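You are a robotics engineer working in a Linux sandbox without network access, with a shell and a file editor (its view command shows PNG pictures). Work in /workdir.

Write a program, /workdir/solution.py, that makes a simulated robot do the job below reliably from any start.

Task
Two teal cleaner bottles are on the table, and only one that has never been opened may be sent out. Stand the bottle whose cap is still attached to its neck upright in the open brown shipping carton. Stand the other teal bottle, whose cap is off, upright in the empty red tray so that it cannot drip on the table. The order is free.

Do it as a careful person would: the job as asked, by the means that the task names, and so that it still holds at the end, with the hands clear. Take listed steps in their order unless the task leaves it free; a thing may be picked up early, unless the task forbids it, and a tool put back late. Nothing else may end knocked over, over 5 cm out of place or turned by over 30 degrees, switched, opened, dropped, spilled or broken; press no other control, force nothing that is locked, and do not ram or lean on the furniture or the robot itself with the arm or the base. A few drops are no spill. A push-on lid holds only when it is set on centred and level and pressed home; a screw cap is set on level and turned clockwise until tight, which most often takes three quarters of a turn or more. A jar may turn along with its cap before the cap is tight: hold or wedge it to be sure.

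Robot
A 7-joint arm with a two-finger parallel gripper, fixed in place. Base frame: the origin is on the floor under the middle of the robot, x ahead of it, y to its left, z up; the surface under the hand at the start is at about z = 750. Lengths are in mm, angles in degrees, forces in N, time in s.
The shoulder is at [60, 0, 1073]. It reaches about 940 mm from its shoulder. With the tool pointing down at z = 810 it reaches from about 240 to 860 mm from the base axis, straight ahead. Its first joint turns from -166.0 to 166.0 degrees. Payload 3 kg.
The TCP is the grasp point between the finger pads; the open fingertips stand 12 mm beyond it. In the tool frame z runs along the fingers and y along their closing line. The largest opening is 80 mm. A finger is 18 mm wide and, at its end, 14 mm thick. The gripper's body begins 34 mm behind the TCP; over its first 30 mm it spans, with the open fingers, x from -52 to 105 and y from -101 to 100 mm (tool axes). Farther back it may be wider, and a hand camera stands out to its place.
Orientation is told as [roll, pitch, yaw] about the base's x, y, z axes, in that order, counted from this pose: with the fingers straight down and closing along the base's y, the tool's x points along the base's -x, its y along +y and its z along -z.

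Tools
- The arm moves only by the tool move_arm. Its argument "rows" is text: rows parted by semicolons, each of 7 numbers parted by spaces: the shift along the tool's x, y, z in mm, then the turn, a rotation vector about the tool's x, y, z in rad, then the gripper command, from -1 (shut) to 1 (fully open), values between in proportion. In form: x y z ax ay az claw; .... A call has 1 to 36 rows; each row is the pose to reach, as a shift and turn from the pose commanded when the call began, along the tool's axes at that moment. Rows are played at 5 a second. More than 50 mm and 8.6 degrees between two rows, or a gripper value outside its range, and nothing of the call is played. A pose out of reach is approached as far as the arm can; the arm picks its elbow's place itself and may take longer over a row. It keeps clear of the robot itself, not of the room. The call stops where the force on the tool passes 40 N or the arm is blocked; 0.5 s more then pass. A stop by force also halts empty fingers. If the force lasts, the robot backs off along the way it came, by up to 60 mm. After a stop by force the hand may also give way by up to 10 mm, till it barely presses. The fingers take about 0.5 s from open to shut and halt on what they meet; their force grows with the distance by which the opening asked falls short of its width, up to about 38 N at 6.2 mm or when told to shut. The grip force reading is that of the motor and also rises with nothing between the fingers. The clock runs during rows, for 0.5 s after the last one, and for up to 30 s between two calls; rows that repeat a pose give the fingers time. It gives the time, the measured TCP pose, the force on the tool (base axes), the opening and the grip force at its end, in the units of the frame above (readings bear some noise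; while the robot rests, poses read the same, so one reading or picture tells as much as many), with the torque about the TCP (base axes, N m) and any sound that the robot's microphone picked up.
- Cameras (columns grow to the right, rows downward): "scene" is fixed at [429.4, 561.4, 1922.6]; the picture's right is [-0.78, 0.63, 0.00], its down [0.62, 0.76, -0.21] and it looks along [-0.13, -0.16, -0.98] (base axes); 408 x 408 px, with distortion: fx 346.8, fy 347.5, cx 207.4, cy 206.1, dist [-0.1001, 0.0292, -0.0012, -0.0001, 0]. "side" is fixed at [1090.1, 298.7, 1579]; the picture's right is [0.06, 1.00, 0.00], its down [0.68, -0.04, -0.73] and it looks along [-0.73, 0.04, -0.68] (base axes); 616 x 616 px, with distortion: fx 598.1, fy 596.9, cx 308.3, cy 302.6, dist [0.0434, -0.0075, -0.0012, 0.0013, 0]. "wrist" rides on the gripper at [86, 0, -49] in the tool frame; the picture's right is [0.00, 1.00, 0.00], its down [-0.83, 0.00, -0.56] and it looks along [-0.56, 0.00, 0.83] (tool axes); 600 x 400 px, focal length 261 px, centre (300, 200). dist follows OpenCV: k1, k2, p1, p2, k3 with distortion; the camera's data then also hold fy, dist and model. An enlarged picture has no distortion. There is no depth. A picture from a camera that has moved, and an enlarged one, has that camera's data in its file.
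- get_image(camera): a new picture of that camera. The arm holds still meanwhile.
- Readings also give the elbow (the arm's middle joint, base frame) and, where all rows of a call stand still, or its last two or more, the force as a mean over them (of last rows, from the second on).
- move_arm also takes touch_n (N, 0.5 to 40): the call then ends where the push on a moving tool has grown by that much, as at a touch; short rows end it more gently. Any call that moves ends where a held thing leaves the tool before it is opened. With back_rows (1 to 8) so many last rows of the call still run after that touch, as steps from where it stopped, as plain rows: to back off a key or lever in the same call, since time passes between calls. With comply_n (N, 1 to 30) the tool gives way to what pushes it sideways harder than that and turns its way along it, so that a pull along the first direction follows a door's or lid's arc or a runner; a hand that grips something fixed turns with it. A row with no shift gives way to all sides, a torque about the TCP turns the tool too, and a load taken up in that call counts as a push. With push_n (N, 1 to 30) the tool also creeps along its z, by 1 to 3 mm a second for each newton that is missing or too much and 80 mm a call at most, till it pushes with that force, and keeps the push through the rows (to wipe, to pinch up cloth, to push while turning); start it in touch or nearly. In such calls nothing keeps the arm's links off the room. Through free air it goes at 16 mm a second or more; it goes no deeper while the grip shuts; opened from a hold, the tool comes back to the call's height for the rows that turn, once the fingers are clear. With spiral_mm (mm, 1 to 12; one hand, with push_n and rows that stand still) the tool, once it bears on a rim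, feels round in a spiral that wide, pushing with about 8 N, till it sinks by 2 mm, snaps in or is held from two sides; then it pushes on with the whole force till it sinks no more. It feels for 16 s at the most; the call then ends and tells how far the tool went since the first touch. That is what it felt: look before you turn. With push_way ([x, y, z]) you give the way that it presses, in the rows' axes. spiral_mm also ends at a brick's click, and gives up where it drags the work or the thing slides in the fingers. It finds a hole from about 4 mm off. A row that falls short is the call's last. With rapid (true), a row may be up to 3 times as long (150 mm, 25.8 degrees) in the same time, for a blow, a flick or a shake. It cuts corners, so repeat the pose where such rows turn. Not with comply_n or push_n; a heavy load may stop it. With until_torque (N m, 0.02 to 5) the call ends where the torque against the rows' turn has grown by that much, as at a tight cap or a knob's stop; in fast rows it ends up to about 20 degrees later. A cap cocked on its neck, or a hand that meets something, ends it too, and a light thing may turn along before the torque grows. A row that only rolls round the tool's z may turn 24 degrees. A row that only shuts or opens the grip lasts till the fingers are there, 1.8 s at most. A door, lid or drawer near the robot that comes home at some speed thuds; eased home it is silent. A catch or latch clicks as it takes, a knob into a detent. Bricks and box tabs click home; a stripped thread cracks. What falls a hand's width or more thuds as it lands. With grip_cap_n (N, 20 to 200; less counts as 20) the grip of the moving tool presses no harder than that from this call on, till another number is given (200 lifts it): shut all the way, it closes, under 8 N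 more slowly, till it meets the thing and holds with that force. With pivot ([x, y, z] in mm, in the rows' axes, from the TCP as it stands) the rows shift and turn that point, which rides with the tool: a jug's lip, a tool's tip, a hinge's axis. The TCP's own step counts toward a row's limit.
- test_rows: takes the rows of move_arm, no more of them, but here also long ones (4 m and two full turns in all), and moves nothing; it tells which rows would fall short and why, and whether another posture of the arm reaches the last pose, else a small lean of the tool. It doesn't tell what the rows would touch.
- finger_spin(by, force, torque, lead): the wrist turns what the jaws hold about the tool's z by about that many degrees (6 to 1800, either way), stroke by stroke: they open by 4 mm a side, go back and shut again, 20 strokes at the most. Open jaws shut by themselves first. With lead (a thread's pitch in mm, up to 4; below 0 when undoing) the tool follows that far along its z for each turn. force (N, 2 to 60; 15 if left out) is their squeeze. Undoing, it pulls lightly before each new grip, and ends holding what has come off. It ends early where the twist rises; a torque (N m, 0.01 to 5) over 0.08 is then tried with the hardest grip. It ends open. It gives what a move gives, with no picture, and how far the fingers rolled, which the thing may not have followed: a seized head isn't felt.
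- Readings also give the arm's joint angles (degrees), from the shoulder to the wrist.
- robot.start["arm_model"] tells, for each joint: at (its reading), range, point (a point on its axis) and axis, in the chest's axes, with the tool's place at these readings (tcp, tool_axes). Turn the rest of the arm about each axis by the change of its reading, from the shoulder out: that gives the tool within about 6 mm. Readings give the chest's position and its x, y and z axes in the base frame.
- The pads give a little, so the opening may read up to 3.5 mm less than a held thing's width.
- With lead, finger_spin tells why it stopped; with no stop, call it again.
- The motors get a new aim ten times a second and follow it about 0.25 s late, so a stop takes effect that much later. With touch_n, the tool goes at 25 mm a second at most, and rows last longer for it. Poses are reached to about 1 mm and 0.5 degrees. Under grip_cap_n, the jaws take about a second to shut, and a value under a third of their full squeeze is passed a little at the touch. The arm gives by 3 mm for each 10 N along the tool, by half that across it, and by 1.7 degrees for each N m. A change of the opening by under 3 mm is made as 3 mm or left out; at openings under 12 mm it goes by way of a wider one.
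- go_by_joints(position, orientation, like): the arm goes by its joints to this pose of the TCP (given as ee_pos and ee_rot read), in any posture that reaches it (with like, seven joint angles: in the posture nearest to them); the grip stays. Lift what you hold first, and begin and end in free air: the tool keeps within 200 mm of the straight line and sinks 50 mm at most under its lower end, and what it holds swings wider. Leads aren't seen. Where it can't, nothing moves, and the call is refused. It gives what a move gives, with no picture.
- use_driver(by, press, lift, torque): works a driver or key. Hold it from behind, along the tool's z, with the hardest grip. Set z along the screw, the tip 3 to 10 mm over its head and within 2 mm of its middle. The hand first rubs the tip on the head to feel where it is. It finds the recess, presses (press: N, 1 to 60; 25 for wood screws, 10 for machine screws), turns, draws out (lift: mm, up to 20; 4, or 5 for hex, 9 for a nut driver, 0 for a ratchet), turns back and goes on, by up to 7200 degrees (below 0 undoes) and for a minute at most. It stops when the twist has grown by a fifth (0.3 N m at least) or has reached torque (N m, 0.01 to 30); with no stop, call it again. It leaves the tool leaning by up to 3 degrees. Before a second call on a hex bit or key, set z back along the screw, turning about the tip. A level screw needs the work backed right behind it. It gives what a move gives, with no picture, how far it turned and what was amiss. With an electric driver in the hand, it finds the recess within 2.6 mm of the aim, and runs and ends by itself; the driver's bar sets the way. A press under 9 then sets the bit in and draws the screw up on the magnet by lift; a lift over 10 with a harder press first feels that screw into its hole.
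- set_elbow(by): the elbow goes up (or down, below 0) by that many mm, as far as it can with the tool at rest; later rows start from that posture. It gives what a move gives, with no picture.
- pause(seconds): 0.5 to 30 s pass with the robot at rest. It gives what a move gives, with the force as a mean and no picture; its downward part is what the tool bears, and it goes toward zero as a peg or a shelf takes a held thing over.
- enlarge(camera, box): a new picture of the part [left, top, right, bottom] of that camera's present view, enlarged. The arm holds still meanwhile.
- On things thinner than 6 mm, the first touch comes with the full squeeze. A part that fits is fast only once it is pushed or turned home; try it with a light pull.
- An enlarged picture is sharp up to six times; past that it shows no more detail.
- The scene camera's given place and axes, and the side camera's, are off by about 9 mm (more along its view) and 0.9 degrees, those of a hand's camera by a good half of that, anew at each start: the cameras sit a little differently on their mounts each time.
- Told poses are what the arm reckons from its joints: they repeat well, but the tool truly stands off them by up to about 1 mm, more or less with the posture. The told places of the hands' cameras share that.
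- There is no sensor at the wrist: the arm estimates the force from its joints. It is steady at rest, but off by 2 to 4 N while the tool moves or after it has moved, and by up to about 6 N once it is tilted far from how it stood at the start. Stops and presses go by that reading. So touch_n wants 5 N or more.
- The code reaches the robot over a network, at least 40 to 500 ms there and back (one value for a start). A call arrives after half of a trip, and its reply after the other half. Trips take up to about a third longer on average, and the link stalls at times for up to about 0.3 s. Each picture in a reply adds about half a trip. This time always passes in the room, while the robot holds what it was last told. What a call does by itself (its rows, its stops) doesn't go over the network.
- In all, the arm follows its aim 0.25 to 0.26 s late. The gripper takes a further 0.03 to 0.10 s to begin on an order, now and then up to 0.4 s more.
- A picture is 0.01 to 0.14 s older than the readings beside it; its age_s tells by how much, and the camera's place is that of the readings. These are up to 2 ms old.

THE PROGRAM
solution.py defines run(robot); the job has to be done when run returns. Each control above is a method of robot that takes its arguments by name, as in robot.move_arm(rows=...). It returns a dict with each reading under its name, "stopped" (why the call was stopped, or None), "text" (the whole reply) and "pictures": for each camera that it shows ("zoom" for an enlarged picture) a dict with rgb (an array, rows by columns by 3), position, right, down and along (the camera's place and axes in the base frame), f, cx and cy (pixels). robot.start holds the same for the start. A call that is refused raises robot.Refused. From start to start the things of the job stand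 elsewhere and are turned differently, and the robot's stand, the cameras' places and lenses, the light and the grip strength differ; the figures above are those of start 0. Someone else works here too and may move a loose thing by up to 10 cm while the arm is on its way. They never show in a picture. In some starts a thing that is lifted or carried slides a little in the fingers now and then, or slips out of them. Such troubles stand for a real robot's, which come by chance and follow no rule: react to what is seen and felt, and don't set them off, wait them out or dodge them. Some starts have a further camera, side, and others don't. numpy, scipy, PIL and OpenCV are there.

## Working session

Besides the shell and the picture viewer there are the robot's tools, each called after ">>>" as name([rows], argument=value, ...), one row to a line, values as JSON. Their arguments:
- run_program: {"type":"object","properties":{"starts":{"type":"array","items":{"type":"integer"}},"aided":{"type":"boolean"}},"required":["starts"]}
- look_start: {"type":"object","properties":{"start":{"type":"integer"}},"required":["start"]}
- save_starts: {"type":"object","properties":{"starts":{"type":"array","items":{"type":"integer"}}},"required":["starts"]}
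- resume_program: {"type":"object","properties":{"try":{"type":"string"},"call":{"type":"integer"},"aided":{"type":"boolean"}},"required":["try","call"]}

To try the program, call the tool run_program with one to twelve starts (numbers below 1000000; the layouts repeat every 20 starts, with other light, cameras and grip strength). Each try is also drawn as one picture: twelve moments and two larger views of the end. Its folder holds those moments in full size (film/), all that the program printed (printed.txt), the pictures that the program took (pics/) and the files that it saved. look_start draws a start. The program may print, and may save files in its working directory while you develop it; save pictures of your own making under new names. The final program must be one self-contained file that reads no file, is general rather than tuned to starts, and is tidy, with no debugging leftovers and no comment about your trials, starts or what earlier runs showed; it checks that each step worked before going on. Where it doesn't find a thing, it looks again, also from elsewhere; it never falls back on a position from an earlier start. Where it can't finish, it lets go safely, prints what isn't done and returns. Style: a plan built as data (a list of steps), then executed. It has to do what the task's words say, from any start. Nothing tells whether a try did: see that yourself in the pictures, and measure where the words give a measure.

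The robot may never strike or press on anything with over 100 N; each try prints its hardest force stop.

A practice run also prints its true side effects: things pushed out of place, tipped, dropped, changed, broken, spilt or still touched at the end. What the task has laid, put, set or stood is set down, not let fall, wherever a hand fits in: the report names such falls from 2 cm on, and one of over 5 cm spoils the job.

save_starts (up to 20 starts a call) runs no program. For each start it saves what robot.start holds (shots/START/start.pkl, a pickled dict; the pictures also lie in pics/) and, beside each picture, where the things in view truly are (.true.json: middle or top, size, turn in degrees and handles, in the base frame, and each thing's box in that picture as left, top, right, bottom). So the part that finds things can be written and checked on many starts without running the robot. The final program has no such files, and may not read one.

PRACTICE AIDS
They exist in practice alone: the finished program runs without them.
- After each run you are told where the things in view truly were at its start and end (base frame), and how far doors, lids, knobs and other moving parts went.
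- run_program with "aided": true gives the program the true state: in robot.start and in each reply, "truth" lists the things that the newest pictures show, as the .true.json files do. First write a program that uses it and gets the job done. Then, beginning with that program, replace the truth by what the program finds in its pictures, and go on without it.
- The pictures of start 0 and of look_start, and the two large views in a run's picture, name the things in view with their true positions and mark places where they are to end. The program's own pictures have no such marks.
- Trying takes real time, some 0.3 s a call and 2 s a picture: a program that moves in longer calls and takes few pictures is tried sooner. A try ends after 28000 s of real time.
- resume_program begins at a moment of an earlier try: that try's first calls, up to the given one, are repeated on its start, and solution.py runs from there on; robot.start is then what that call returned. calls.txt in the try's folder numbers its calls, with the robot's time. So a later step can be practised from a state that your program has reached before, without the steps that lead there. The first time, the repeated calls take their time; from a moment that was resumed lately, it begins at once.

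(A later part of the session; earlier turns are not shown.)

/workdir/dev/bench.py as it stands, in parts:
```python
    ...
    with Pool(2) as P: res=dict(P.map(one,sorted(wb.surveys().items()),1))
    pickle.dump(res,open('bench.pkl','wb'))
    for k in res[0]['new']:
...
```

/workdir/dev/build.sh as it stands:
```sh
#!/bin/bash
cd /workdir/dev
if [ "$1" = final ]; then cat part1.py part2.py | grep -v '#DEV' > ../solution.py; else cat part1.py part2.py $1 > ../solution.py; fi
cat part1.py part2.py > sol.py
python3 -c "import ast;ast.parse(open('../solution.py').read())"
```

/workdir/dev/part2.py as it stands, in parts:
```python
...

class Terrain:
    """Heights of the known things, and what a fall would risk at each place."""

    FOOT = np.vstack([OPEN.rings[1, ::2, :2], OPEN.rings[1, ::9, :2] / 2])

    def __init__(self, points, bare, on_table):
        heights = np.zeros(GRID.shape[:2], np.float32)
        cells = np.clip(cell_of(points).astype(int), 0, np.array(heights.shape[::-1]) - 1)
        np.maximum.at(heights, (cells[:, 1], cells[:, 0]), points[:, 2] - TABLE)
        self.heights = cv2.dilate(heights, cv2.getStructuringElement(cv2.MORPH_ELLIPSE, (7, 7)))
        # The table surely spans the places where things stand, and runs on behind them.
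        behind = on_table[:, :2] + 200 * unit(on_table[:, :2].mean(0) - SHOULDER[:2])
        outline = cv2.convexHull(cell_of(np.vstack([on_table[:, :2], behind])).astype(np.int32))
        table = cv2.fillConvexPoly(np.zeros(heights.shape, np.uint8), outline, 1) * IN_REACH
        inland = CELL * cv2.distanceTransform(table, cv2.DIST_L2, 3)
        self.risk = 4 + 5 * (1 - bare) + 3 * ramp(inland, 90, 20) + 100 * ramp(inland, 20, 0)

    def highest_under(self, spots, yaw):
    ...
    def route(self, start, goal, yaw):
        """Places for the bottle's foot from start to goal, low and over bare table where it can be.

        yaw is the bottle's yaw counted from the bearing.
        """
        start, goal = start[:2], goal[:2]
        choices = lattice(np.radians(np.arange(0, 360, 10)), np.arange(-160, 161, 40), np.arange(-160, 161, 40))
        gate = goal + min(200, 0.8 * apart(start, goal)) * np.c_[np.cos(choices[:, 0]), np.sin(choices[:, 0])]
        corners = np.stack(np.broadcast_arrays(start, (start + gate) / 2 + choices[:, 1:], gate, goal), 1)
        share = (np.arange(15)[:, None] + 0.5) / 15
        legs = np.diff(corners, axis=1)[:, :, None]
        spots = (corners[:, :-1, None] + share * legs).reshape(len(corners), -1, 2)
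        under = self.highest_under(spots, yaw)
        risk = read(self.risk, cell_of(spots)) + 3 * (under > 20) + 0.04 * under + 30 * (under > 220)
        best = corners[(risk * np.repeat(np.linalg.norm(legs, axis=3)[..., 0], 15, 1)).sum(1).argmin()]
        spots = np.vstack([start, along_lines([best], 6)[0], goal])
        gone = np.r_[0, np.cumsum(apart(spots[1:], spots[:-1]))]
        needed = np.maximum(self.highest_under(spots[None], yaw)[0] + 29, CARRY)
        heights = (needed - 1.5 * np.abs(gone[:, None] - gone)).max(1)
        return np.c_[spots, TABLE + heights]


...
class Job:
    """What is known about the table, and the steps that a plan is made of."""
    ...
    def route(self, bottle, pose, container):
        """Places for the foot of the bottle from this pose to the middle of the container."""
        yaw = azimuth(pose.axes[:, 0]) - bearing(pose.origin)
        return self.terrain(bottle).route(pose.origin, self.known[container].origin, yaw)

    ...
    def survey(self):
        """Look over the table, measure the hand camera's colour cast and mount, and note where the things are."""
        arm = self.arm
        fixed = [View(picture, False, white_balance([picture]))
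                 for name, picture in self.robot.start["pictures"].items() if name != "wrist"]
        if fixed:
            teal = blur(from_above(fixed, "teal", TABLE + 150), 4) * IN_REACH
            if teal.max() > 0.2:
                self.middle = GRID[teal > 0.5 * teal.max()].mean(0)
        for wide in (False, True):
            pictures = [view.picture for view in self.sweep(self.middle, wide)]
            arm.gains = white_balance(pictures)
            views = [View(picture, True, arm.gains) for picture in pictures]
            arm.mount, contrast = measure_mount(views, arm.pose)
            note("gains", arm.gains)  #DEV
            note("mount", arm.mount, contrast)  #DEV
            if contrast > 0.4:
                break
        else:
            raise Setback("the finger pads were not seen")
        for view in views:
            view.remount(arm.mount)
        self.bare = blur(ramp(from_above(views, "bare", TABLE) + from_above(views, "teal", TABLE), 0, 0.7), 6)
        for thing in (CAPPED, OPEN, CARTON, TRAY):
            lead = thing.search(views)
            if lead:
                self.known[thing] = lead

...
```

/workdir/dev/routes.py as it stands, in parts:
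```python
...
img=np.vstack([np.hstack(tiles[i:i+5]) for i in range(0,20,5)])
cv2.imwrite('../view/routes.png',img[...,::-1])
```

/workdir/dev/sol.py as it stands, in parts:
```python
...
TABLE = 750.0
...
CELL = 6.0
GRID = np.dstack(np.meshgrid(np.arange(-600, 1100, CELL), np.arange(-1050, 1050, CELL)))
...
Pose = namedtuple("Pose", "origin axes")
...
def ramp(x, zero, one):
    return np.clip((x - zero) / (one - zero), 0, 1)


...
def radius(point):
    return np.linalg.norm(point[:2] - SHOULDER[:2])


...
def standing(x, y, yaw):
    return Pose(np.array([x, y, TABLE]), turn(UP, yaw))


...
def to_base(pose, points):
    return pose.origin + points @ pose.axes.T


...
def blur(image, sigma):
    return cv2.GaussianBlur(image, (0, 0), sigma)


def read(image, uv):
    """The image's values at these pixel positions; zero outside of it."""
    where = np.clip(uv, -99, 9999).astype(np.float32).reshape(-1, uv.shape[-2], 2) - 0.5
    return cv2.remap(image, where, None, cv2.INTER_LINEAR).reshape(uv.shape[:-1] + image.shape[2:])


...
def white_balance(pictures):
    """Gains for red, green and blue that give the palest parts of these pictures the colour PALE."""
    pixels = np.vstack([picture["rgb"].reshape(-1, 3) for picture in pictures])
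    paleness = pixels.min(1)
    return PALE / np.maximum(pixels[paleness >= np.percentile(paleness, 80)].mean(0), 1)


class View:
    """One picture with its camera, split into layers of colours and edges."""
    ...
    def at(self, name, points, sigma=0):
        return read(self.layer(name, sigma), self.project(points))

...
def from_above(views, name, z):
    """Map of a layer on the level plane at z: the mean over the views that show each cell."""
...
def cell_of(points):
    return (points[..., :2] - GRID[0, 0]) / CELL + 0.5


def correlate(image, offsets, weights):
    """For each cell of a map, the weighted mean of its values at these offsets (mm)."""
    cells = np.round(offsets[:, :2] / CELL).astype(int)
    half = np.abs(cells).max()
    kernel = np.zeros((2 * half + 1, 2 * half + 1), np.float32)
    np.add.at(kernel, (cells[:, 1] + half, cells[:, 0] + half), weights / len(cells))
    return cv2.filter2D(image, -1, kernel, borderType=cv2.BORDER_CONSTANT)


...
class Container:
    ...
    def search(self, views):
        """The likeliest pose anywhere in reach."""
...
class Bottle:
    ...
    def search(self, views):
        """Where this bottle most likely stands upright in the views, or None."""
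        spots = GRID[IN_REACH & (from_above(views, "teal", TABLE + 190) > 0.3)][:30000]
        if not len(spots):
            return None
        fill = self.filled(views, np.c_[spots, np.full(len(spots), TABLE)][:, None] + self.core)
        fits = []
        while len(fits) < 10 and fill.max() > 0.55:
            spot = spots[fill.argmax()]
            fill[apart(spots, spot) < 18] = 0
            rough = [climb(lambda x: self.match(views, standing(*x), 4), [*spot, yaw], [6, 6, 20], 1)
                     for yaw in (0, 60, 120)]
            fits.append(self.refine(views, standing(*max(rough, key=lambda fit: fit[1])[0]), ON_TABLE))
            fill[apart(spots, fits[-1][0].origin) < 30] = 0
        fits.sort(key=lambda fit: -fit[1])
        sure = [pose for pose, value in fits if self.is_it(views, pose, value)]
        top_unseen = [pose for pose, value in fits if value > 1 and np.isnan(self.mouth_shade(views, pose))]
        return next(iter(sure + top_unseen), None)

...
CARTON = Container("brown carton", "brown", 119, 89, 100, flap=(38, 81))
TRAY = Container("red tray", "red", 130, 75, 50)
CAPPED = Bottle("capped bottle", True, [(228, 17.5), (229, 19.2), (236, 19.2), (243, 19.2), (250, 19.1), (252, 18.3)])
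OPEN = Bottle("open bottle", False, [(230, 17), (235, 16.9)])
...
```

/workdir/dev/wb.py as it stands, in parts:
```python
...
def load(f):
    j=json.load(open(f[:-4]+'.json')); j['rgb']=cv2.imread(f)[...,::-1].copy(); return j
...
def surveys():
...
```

```bash
cd /workdir/dev; sed -i 's/while len(fits) < 10 and fill.max() > 0.55:/while len(fits) < 10 and fill.max() > 0.42:/' part1.py; python3 - <<'E'
s=open('part2.py').read()
a='''        self.risk = 4 + 5 * (1 - bare) + 3 * ramp(inland, 90, 20) + 100 * ramp(inland, 20, 0)
'''
b=a+'''        # A bottle that drops onto a rim topples, and it may then tumble over the table's edge.
        self.rim_risk = 3 + RIM * ramp(inland, 200, 40)
'''
assert s.count(a)==1; s=s.replace(a,b)
a='''        risk = read(self.risk, cell_of(spots)) + 3 * (under > 20) + 0.04 * under + 30 * (under > 220)
'''
b='''        risk = read(self.risk, cell_of(spots)) + read(self.rim_risk, cell_of(spots)) * (under > 20)
        risk += 0.04 * under + 30 * (under > 220)
'''
assert s.count(a)==1; s=s.replace(a,b)
s=s.replace('class Terrain:','RIM=0  #DEV\nclass Terrain:')
open('part2.py','w').write(s)
E
./build.sh; cat > routes2.py <<'E'
import pickle,json,glob,time,sys
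import sol,wb
from sol import *
sol.note=lambda *a:None
B=pickle.load(open('bench.pkl','rb')); S=wb.surveys()
class R: pass
tiles=[]
import os
cache=pickle.load(open('lay.pkl','rb')) if os.path.exists('lay.pkl') else {}
for s in range(60,80):
    ps=[wb.load(f) for f in S[s][1]]; vs=[View(p,True,white_balance(ps),B[s]['new']['mount']) for p in ps]
    if s not in cache: cache[s]=[tuple(t.search(vs)) for t in (CAPPED,OPEN,CARTON,TRAY)]
    top=np.clip(np.dstack([sum(v.at('rgb',np.dstack([GRID,np.full(GRID.shape[:2],TABLE)]))[...,c] for v in vs[1:2]) for c in range(3)]),0,255).astype(np.uint8)
    top=cv2.resize(top,None,fx=2,fy=2)
    for rim,col in ((0,(255,255,0)),(float(sys.argv[1]),(255,0,255))):
        sol.RIM=rim
        r=R(); r.start=pickle.load(open('../shots/0/start.pkl','rb'))
        job=Job(r)
        job.known={t:Pose(*p) for t,p in zip((CAPPED,OPEN,CARTON,TRAY),cache[s])}
        job.bare=blur(ramp(from_above(vs, "bare", TABLE) + from_above(vs, "teal", TABLE), 0, 0.7), 6)
        for b,c in ((CAPPED,CARTON),(OPEN,TRAY)):
            way=job.route(b,job.known[b],c)
            cv2.polylines(top,[(2*cell_of(way)).astype(np.int32)],False,col,1)
            cv2.polylines(top,[(2*cell_of(to_base(job.known[c],c.level_edges[c.height][0]))).astype(np.int32)],True,(0,0,255),1)
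            print(s,round(way[:,2].max()-750),len(way)*6,round(max(radius(w) for w in way)),end=' | ')
            job.known[b]=standing(*job.known[c].origin[:2],0)
    print()
    m=(2*cell_of(np.mean([p.origin for p in job.known.values()],0))).astype(int)
    top=np.pad(top,((200,200),(200,200),(0,0)))
    tiles.append(cv2.putText(top[m[1]+200-165:m[1]+200+165,m[0]+200-165:m[0]+200+165][::-1].copy(),str(s),(5,25),0,0.8,(0,255,255),2))
pickle.dump(cache,open('lay.pkl','wb'))
img=np.vstack([np.hstack(tiles[i:i+5]) for i in range(0,20,5)])
cv2.imwrite('../view/routes.png',img[...,::-1])
E
python3 routes2.py 25
```

```text
60 129 342 594 | 60 79 342 709 | 60 210 360 682 | 60 79 342 709 | 
61 129 234 663 | 61 79 420 770 | 61 129 246 691 | 61 79 384 775 | 
62 210 210 662 | 62 79 354 819 | 62 210 282 712 | 62 79 354 819 | 
63 210 378 571 | 63 79 318 756 | 63 210 426 601 | 63 79 330 756 | 
64 129 276 679 | 64 79 222 777 | 64 130 336 720 | 64 79 300 793 | 
65 135 294 554 | 65 79 294 757 | 65 129 330 606 | 65 79 492 838 | 
66 192 486 620 | 66 79 216 762 | 66 210 450 642 | 66 79 228 762 | 
67 210 210 631 | 67 79 402 697 | 67 210 210 631 | 67 79 474 782 | 
68 129 216 602 | 68 79 294 758 | 68 129 300 653 | 68 79 318 758 | 
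69 129 222 585 | 69 79 360 756 | 69 129 234 601 | 69 79 468 776 | 
70 129 354 627 | 70 79 384 722 | 70 129 366 627 | 70 79 384 722 | 
71 210 660 706 | 71 79 318 681 | 71 210 672 699 | 71 79 318 681 | 
72 129 222 582 | 72 79 414 834 | 72 152 318 635 | 72 79 456 834 | 
73 210 204 710 | 73 79 354 840 | 73 210 288 716 | 73 79 354 840 | 
74 210 210 581 | 74 79 402 841 | 74 210 366 657 | 74 79 366 841 | 
75 129 384 685 | 75 79 216 765 | 75 129 444 749 | 75 79 306 765 | 
76 129 258 612 | 76 79 330 840 | 76 149 342 691 | 76 79 378 840 | 
77 210 234 617 | 77 79 390 834 | 77 210 282 648 | 77 79 390 834 | 
78 129 258 590 | 78 79 282 695 | 78 129 282 590 | 78 79 414 712 | 
79 129 342 590 | 79 79 438 768 | 79 205 366 590 | 79 79 444 768 | 
```

View /workdir/view/routes.png

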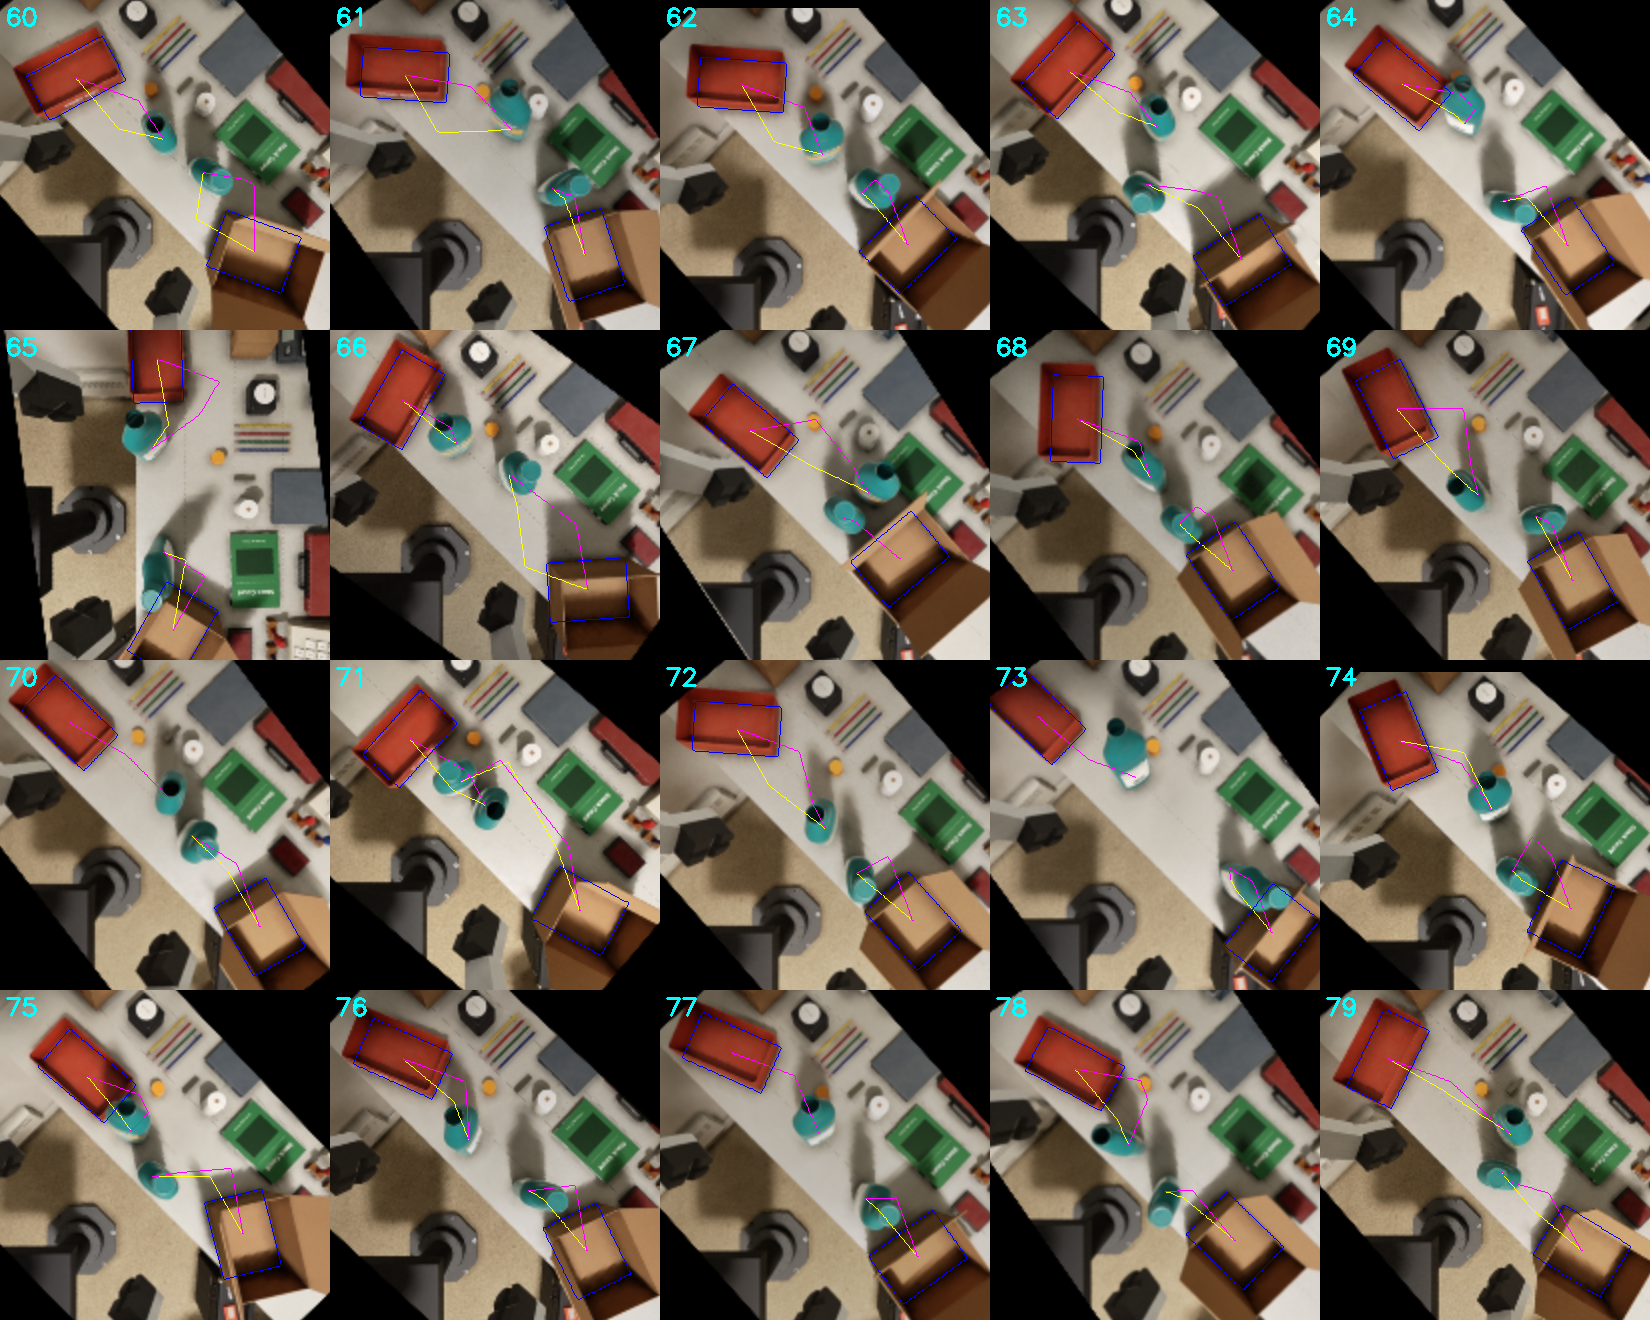

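```bash
cd /workdir/dev; python3 - <<'E'
s=open('routes2.py').read()
s=s.replace('''        for b,c in ((CAPPED''','''        if rim:
            raw=ramp(from_above(vs, "bare", TABLE) + from_above(vs, "teal", TABLE), 0, 0.7).astype(np.float32)
            job.bare=blur(cv2.erode(blur(raw,1),cv2.getStructuringElement(cv2.MORPH_ELLIPSE,(11,11))),3)
            top[...,1]=top[...,1]*(0.6+0.4*cv2.resize(job.bare,None,fx=2,fy=2))
        for b,c in ((CAPPED''')
open('routes2.py','w').write(s)
E
python3 routes2.py 9
```

```text
60 129 342 594 | 60 79 342 709 | 60 134 312 594 | 60 79 330 709 | 
61 129 234 663 | 61 79 420 770 | 61 129 246 691 | 61 79 372 770 | 
62 210 210 662 | 62 79 354 819 | 62 210 210 662 | 62 79 330 819 | 
63 210 378 571 | 63 79 318 756 | 63 210 426 601 | 63 79 318 756 | 
64 129 276 679 | 64 79 222 777 | 64 129 276 679 | 64 79 222 777 | 
65 135 294 554 | 65 79 294 757 | 65 129 306 575 | 65 79 294 757 | 
66 192 486 620 | 66 79 216 762 | 66 210 450 642 | 66 79 228 762 | 
67 210 210 631 | 67 79 402 697 | 67 210 210 631 | 67 79 408 697 | 
68 129 216 602 | 68 79 294 758 | 68 129 282 628 | 68 79 294 758 | 
69 129 222 585 | 69 79 360 756 | 69 129 234 601 | 69 79 360 756 | 
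70 129 354 627 | 70 79 384 722 | 70 129 366 627 | 70 79 384 722 | 
71 210 660 706 | 71 79 318 681 | 71 210 660 706 | 71 79 306 681 | 
72 129 222 582 | 72 79 414 834 | 72 129 234 582 | 72 79 462 834 | 
73 210 204 710 | 73 79 354 840 | 73 210 204 710 | 73 79 354 840 | 
74 210 210 581 | 74 79 402 841 | 74 210 210 581 | 74 79 372 841 | 
75 129 384 685 | 75 79 216 765 | 75 129 408 718 | 75 79 216 765 | 
76 129 258 612 | 76 79 330 840 | 76 129 306 661 | 76 79 378 840 | 
77 210 234 617 | 77 79 390 834 | 77 210 258 617 | 77 79 408 834 | 
78 129 258 590 | 78 79 282 695 | 78 129 282 590 | 78 79 330 695 | 
79 129 342 590 | 79 79 438 768 | 79 129 342 590 | 79 79 438 768 | 
```

View /workdir/view/routes.png

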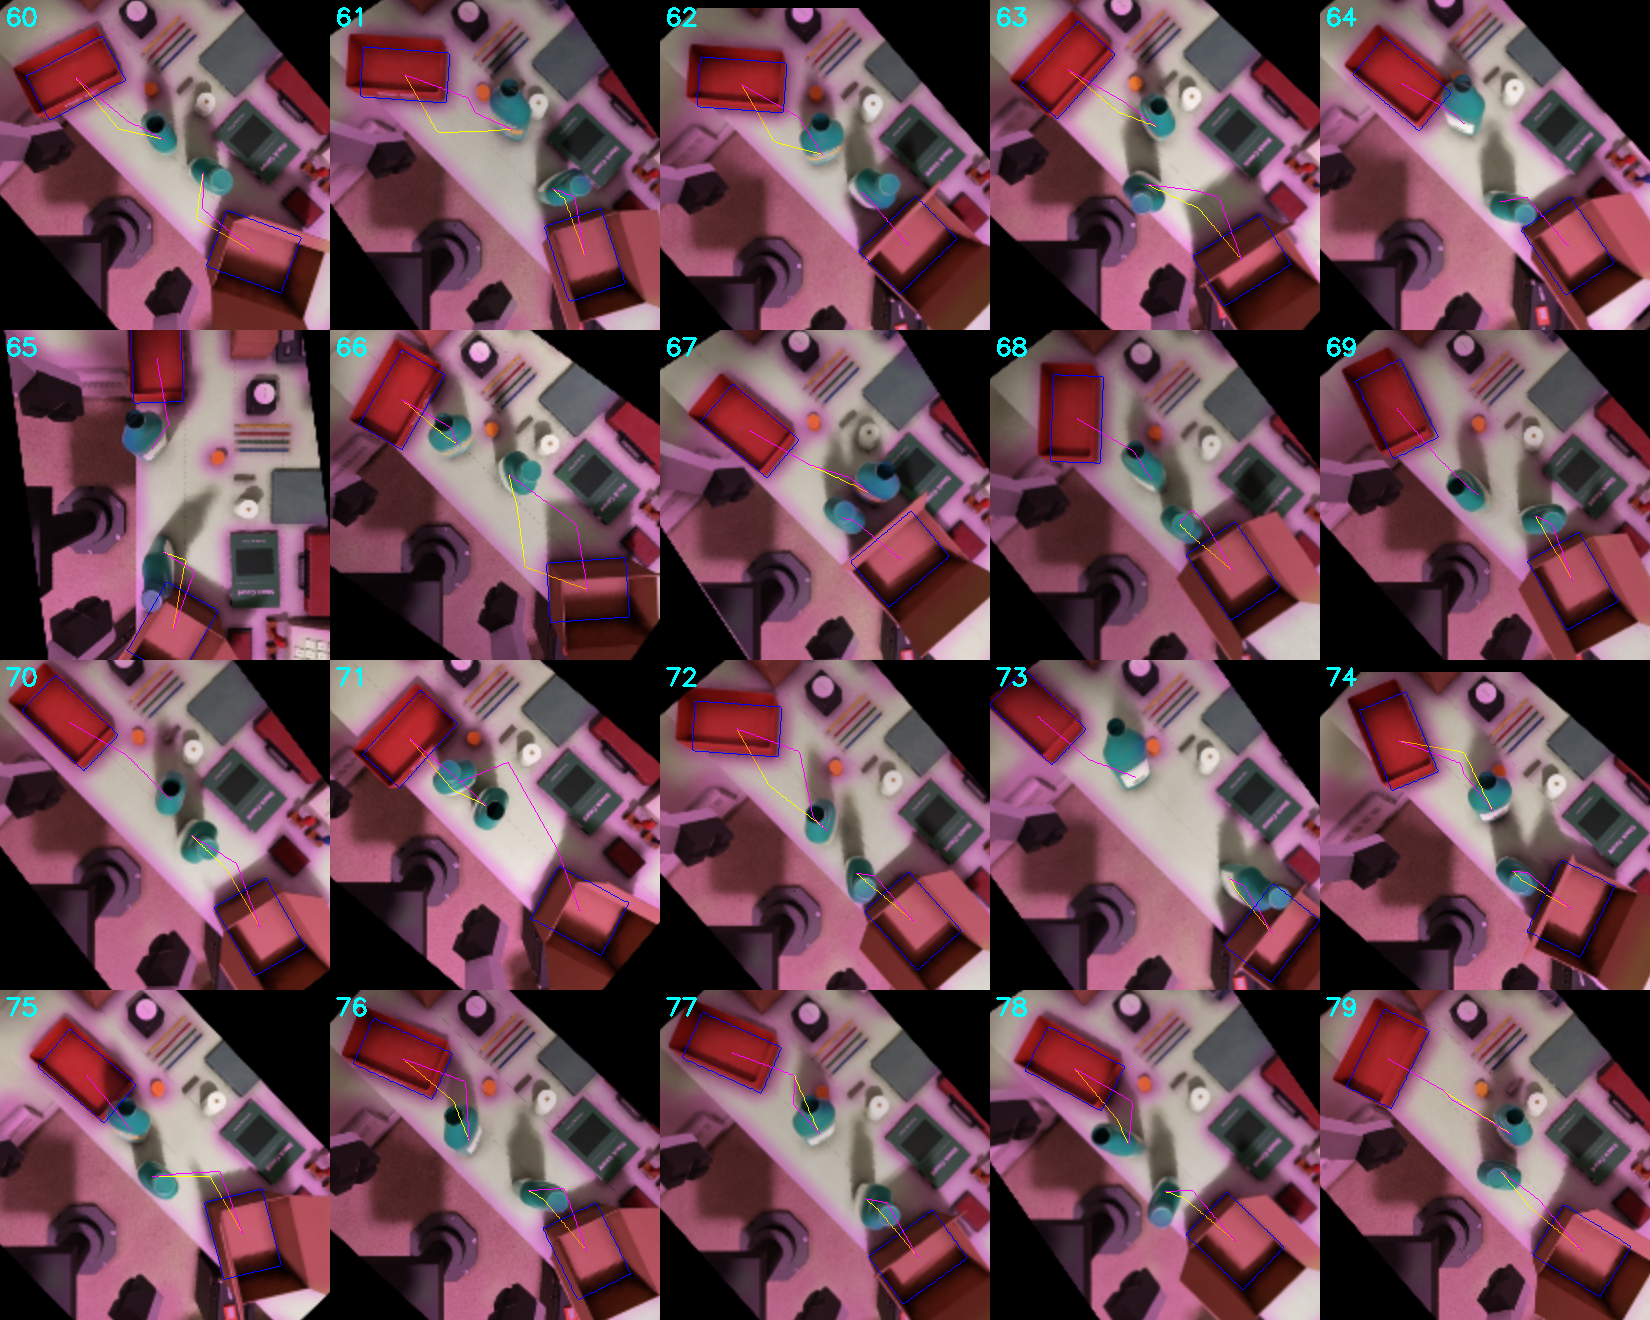

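```bash
cd /workdir/dev; python3 - <<'E'
s=open('part2.py').read()
for a,b in (('RIM=0  #DEV\n',''),('3 + RIM * ramp','3 + 9 * ramp'),
('''        self.bare = blur(ramp(from_above(views, "bare", TABLE) + from_above(views, "teal", TABLE), 0, 0.7), 6)
''','''        self.bare = ramp(from_above(views, "bare", TABLE) + from_above(views, "teal", TABLE), 0, 0.7)
'''),
('''        self.heights = cv2.dilate(heights, cv2.getStructuringElement(cv2.MORPH_ELLIPSE, (7, 7)))
''','''        self.heights = cv2.dilate(heights, disc(20))
'''),
('''        self.risk = 4 + 5 * (1 - bare) + 3''','''        clutter = blur(cv2.dilate(blur(1 - bare, 1), disc(30)), 3)
        self.risk = 4 + 5 * clutter + 3''')):
    assert s.count(a)==1,a; s=s.replace(a,b)
open('part2.py','w').write(s)
s=open('part1.py').read()
a='''def correlate(image, offsets, weights):'''
b='''def disc(reach):
    """The cells of a map within this distance (mm) of the middle one."""
    size = 2 * round(reach / CELL) + 1
    return cv2.getStructuringElement(cv2.MORPH_ELLIPSE, (size, size))


'''+a
assert s.count(a)==1; s=s.replace(a,b)
open('part1.py','w').write(s)
E
./build.sh; python3 -c "
import sol; print(sol.disc(20).shape, sol.disc(30).shape)"; awk 'length>120 && !/#DEV/' sol.py; sed -n '/^class Terrain/,/def highest_under/p' sol.py
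```

```text
(7, 7) (11, 11)
class Terrain:
    """Heights of the known things, and what a fall would risk at each place."""

    FOOT = np.vstack([OPEN.rings[1, ::2, :2], OPEN.rings[1, ::9, :2] / 2])

    def __init__(self, points, bare, on_table):
        heights = np.zeros(GRID.shape[:2], np.float32)
        cells = np.clip(cell_of(points).astype(int), 0, np.array(heights.shape[::-1]) - 1)
        np.maximum.at(heights, (cells[:, 1], cells[:, 0]), points[:, 2] - TABLE)
        self.heights = cv2.dilate(heights, disc(20))
        # The table surely spans the places where things stand, and runs on behind them.
        behind = on_table[:, :2] + 200 * unit(on_table[:, :2].mean(0) - SHOULDER[:2])
        outline = cv2.convexHull(cell_of(np.vstack([on_table[:, :2], behind])).astype(np.int32))
        table = cv2.fillConvexPoly(np.zeros(heights.shape, np.uint8), outline, 1) * IN_REACH
        inland = CELL * cv2.distanceTransform(table, cv2.DIST_L2, 3)
        clutter = blur(cv2.dilate(blur(1 - bare, 1), disc(30)), 3)
        self.risk = 4 + 5 * clutter + 3 * ramp(inland, 90, 20) + 100 * ramp(inland, 20, 0)
        # A bottle that drops onto a rim topples, and it may then tumble over the table's edge.
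        self.rim_risk = 3 + 9 * ramp(inland, 200, 40)

    def highest_under(self, spots, yaw):
```

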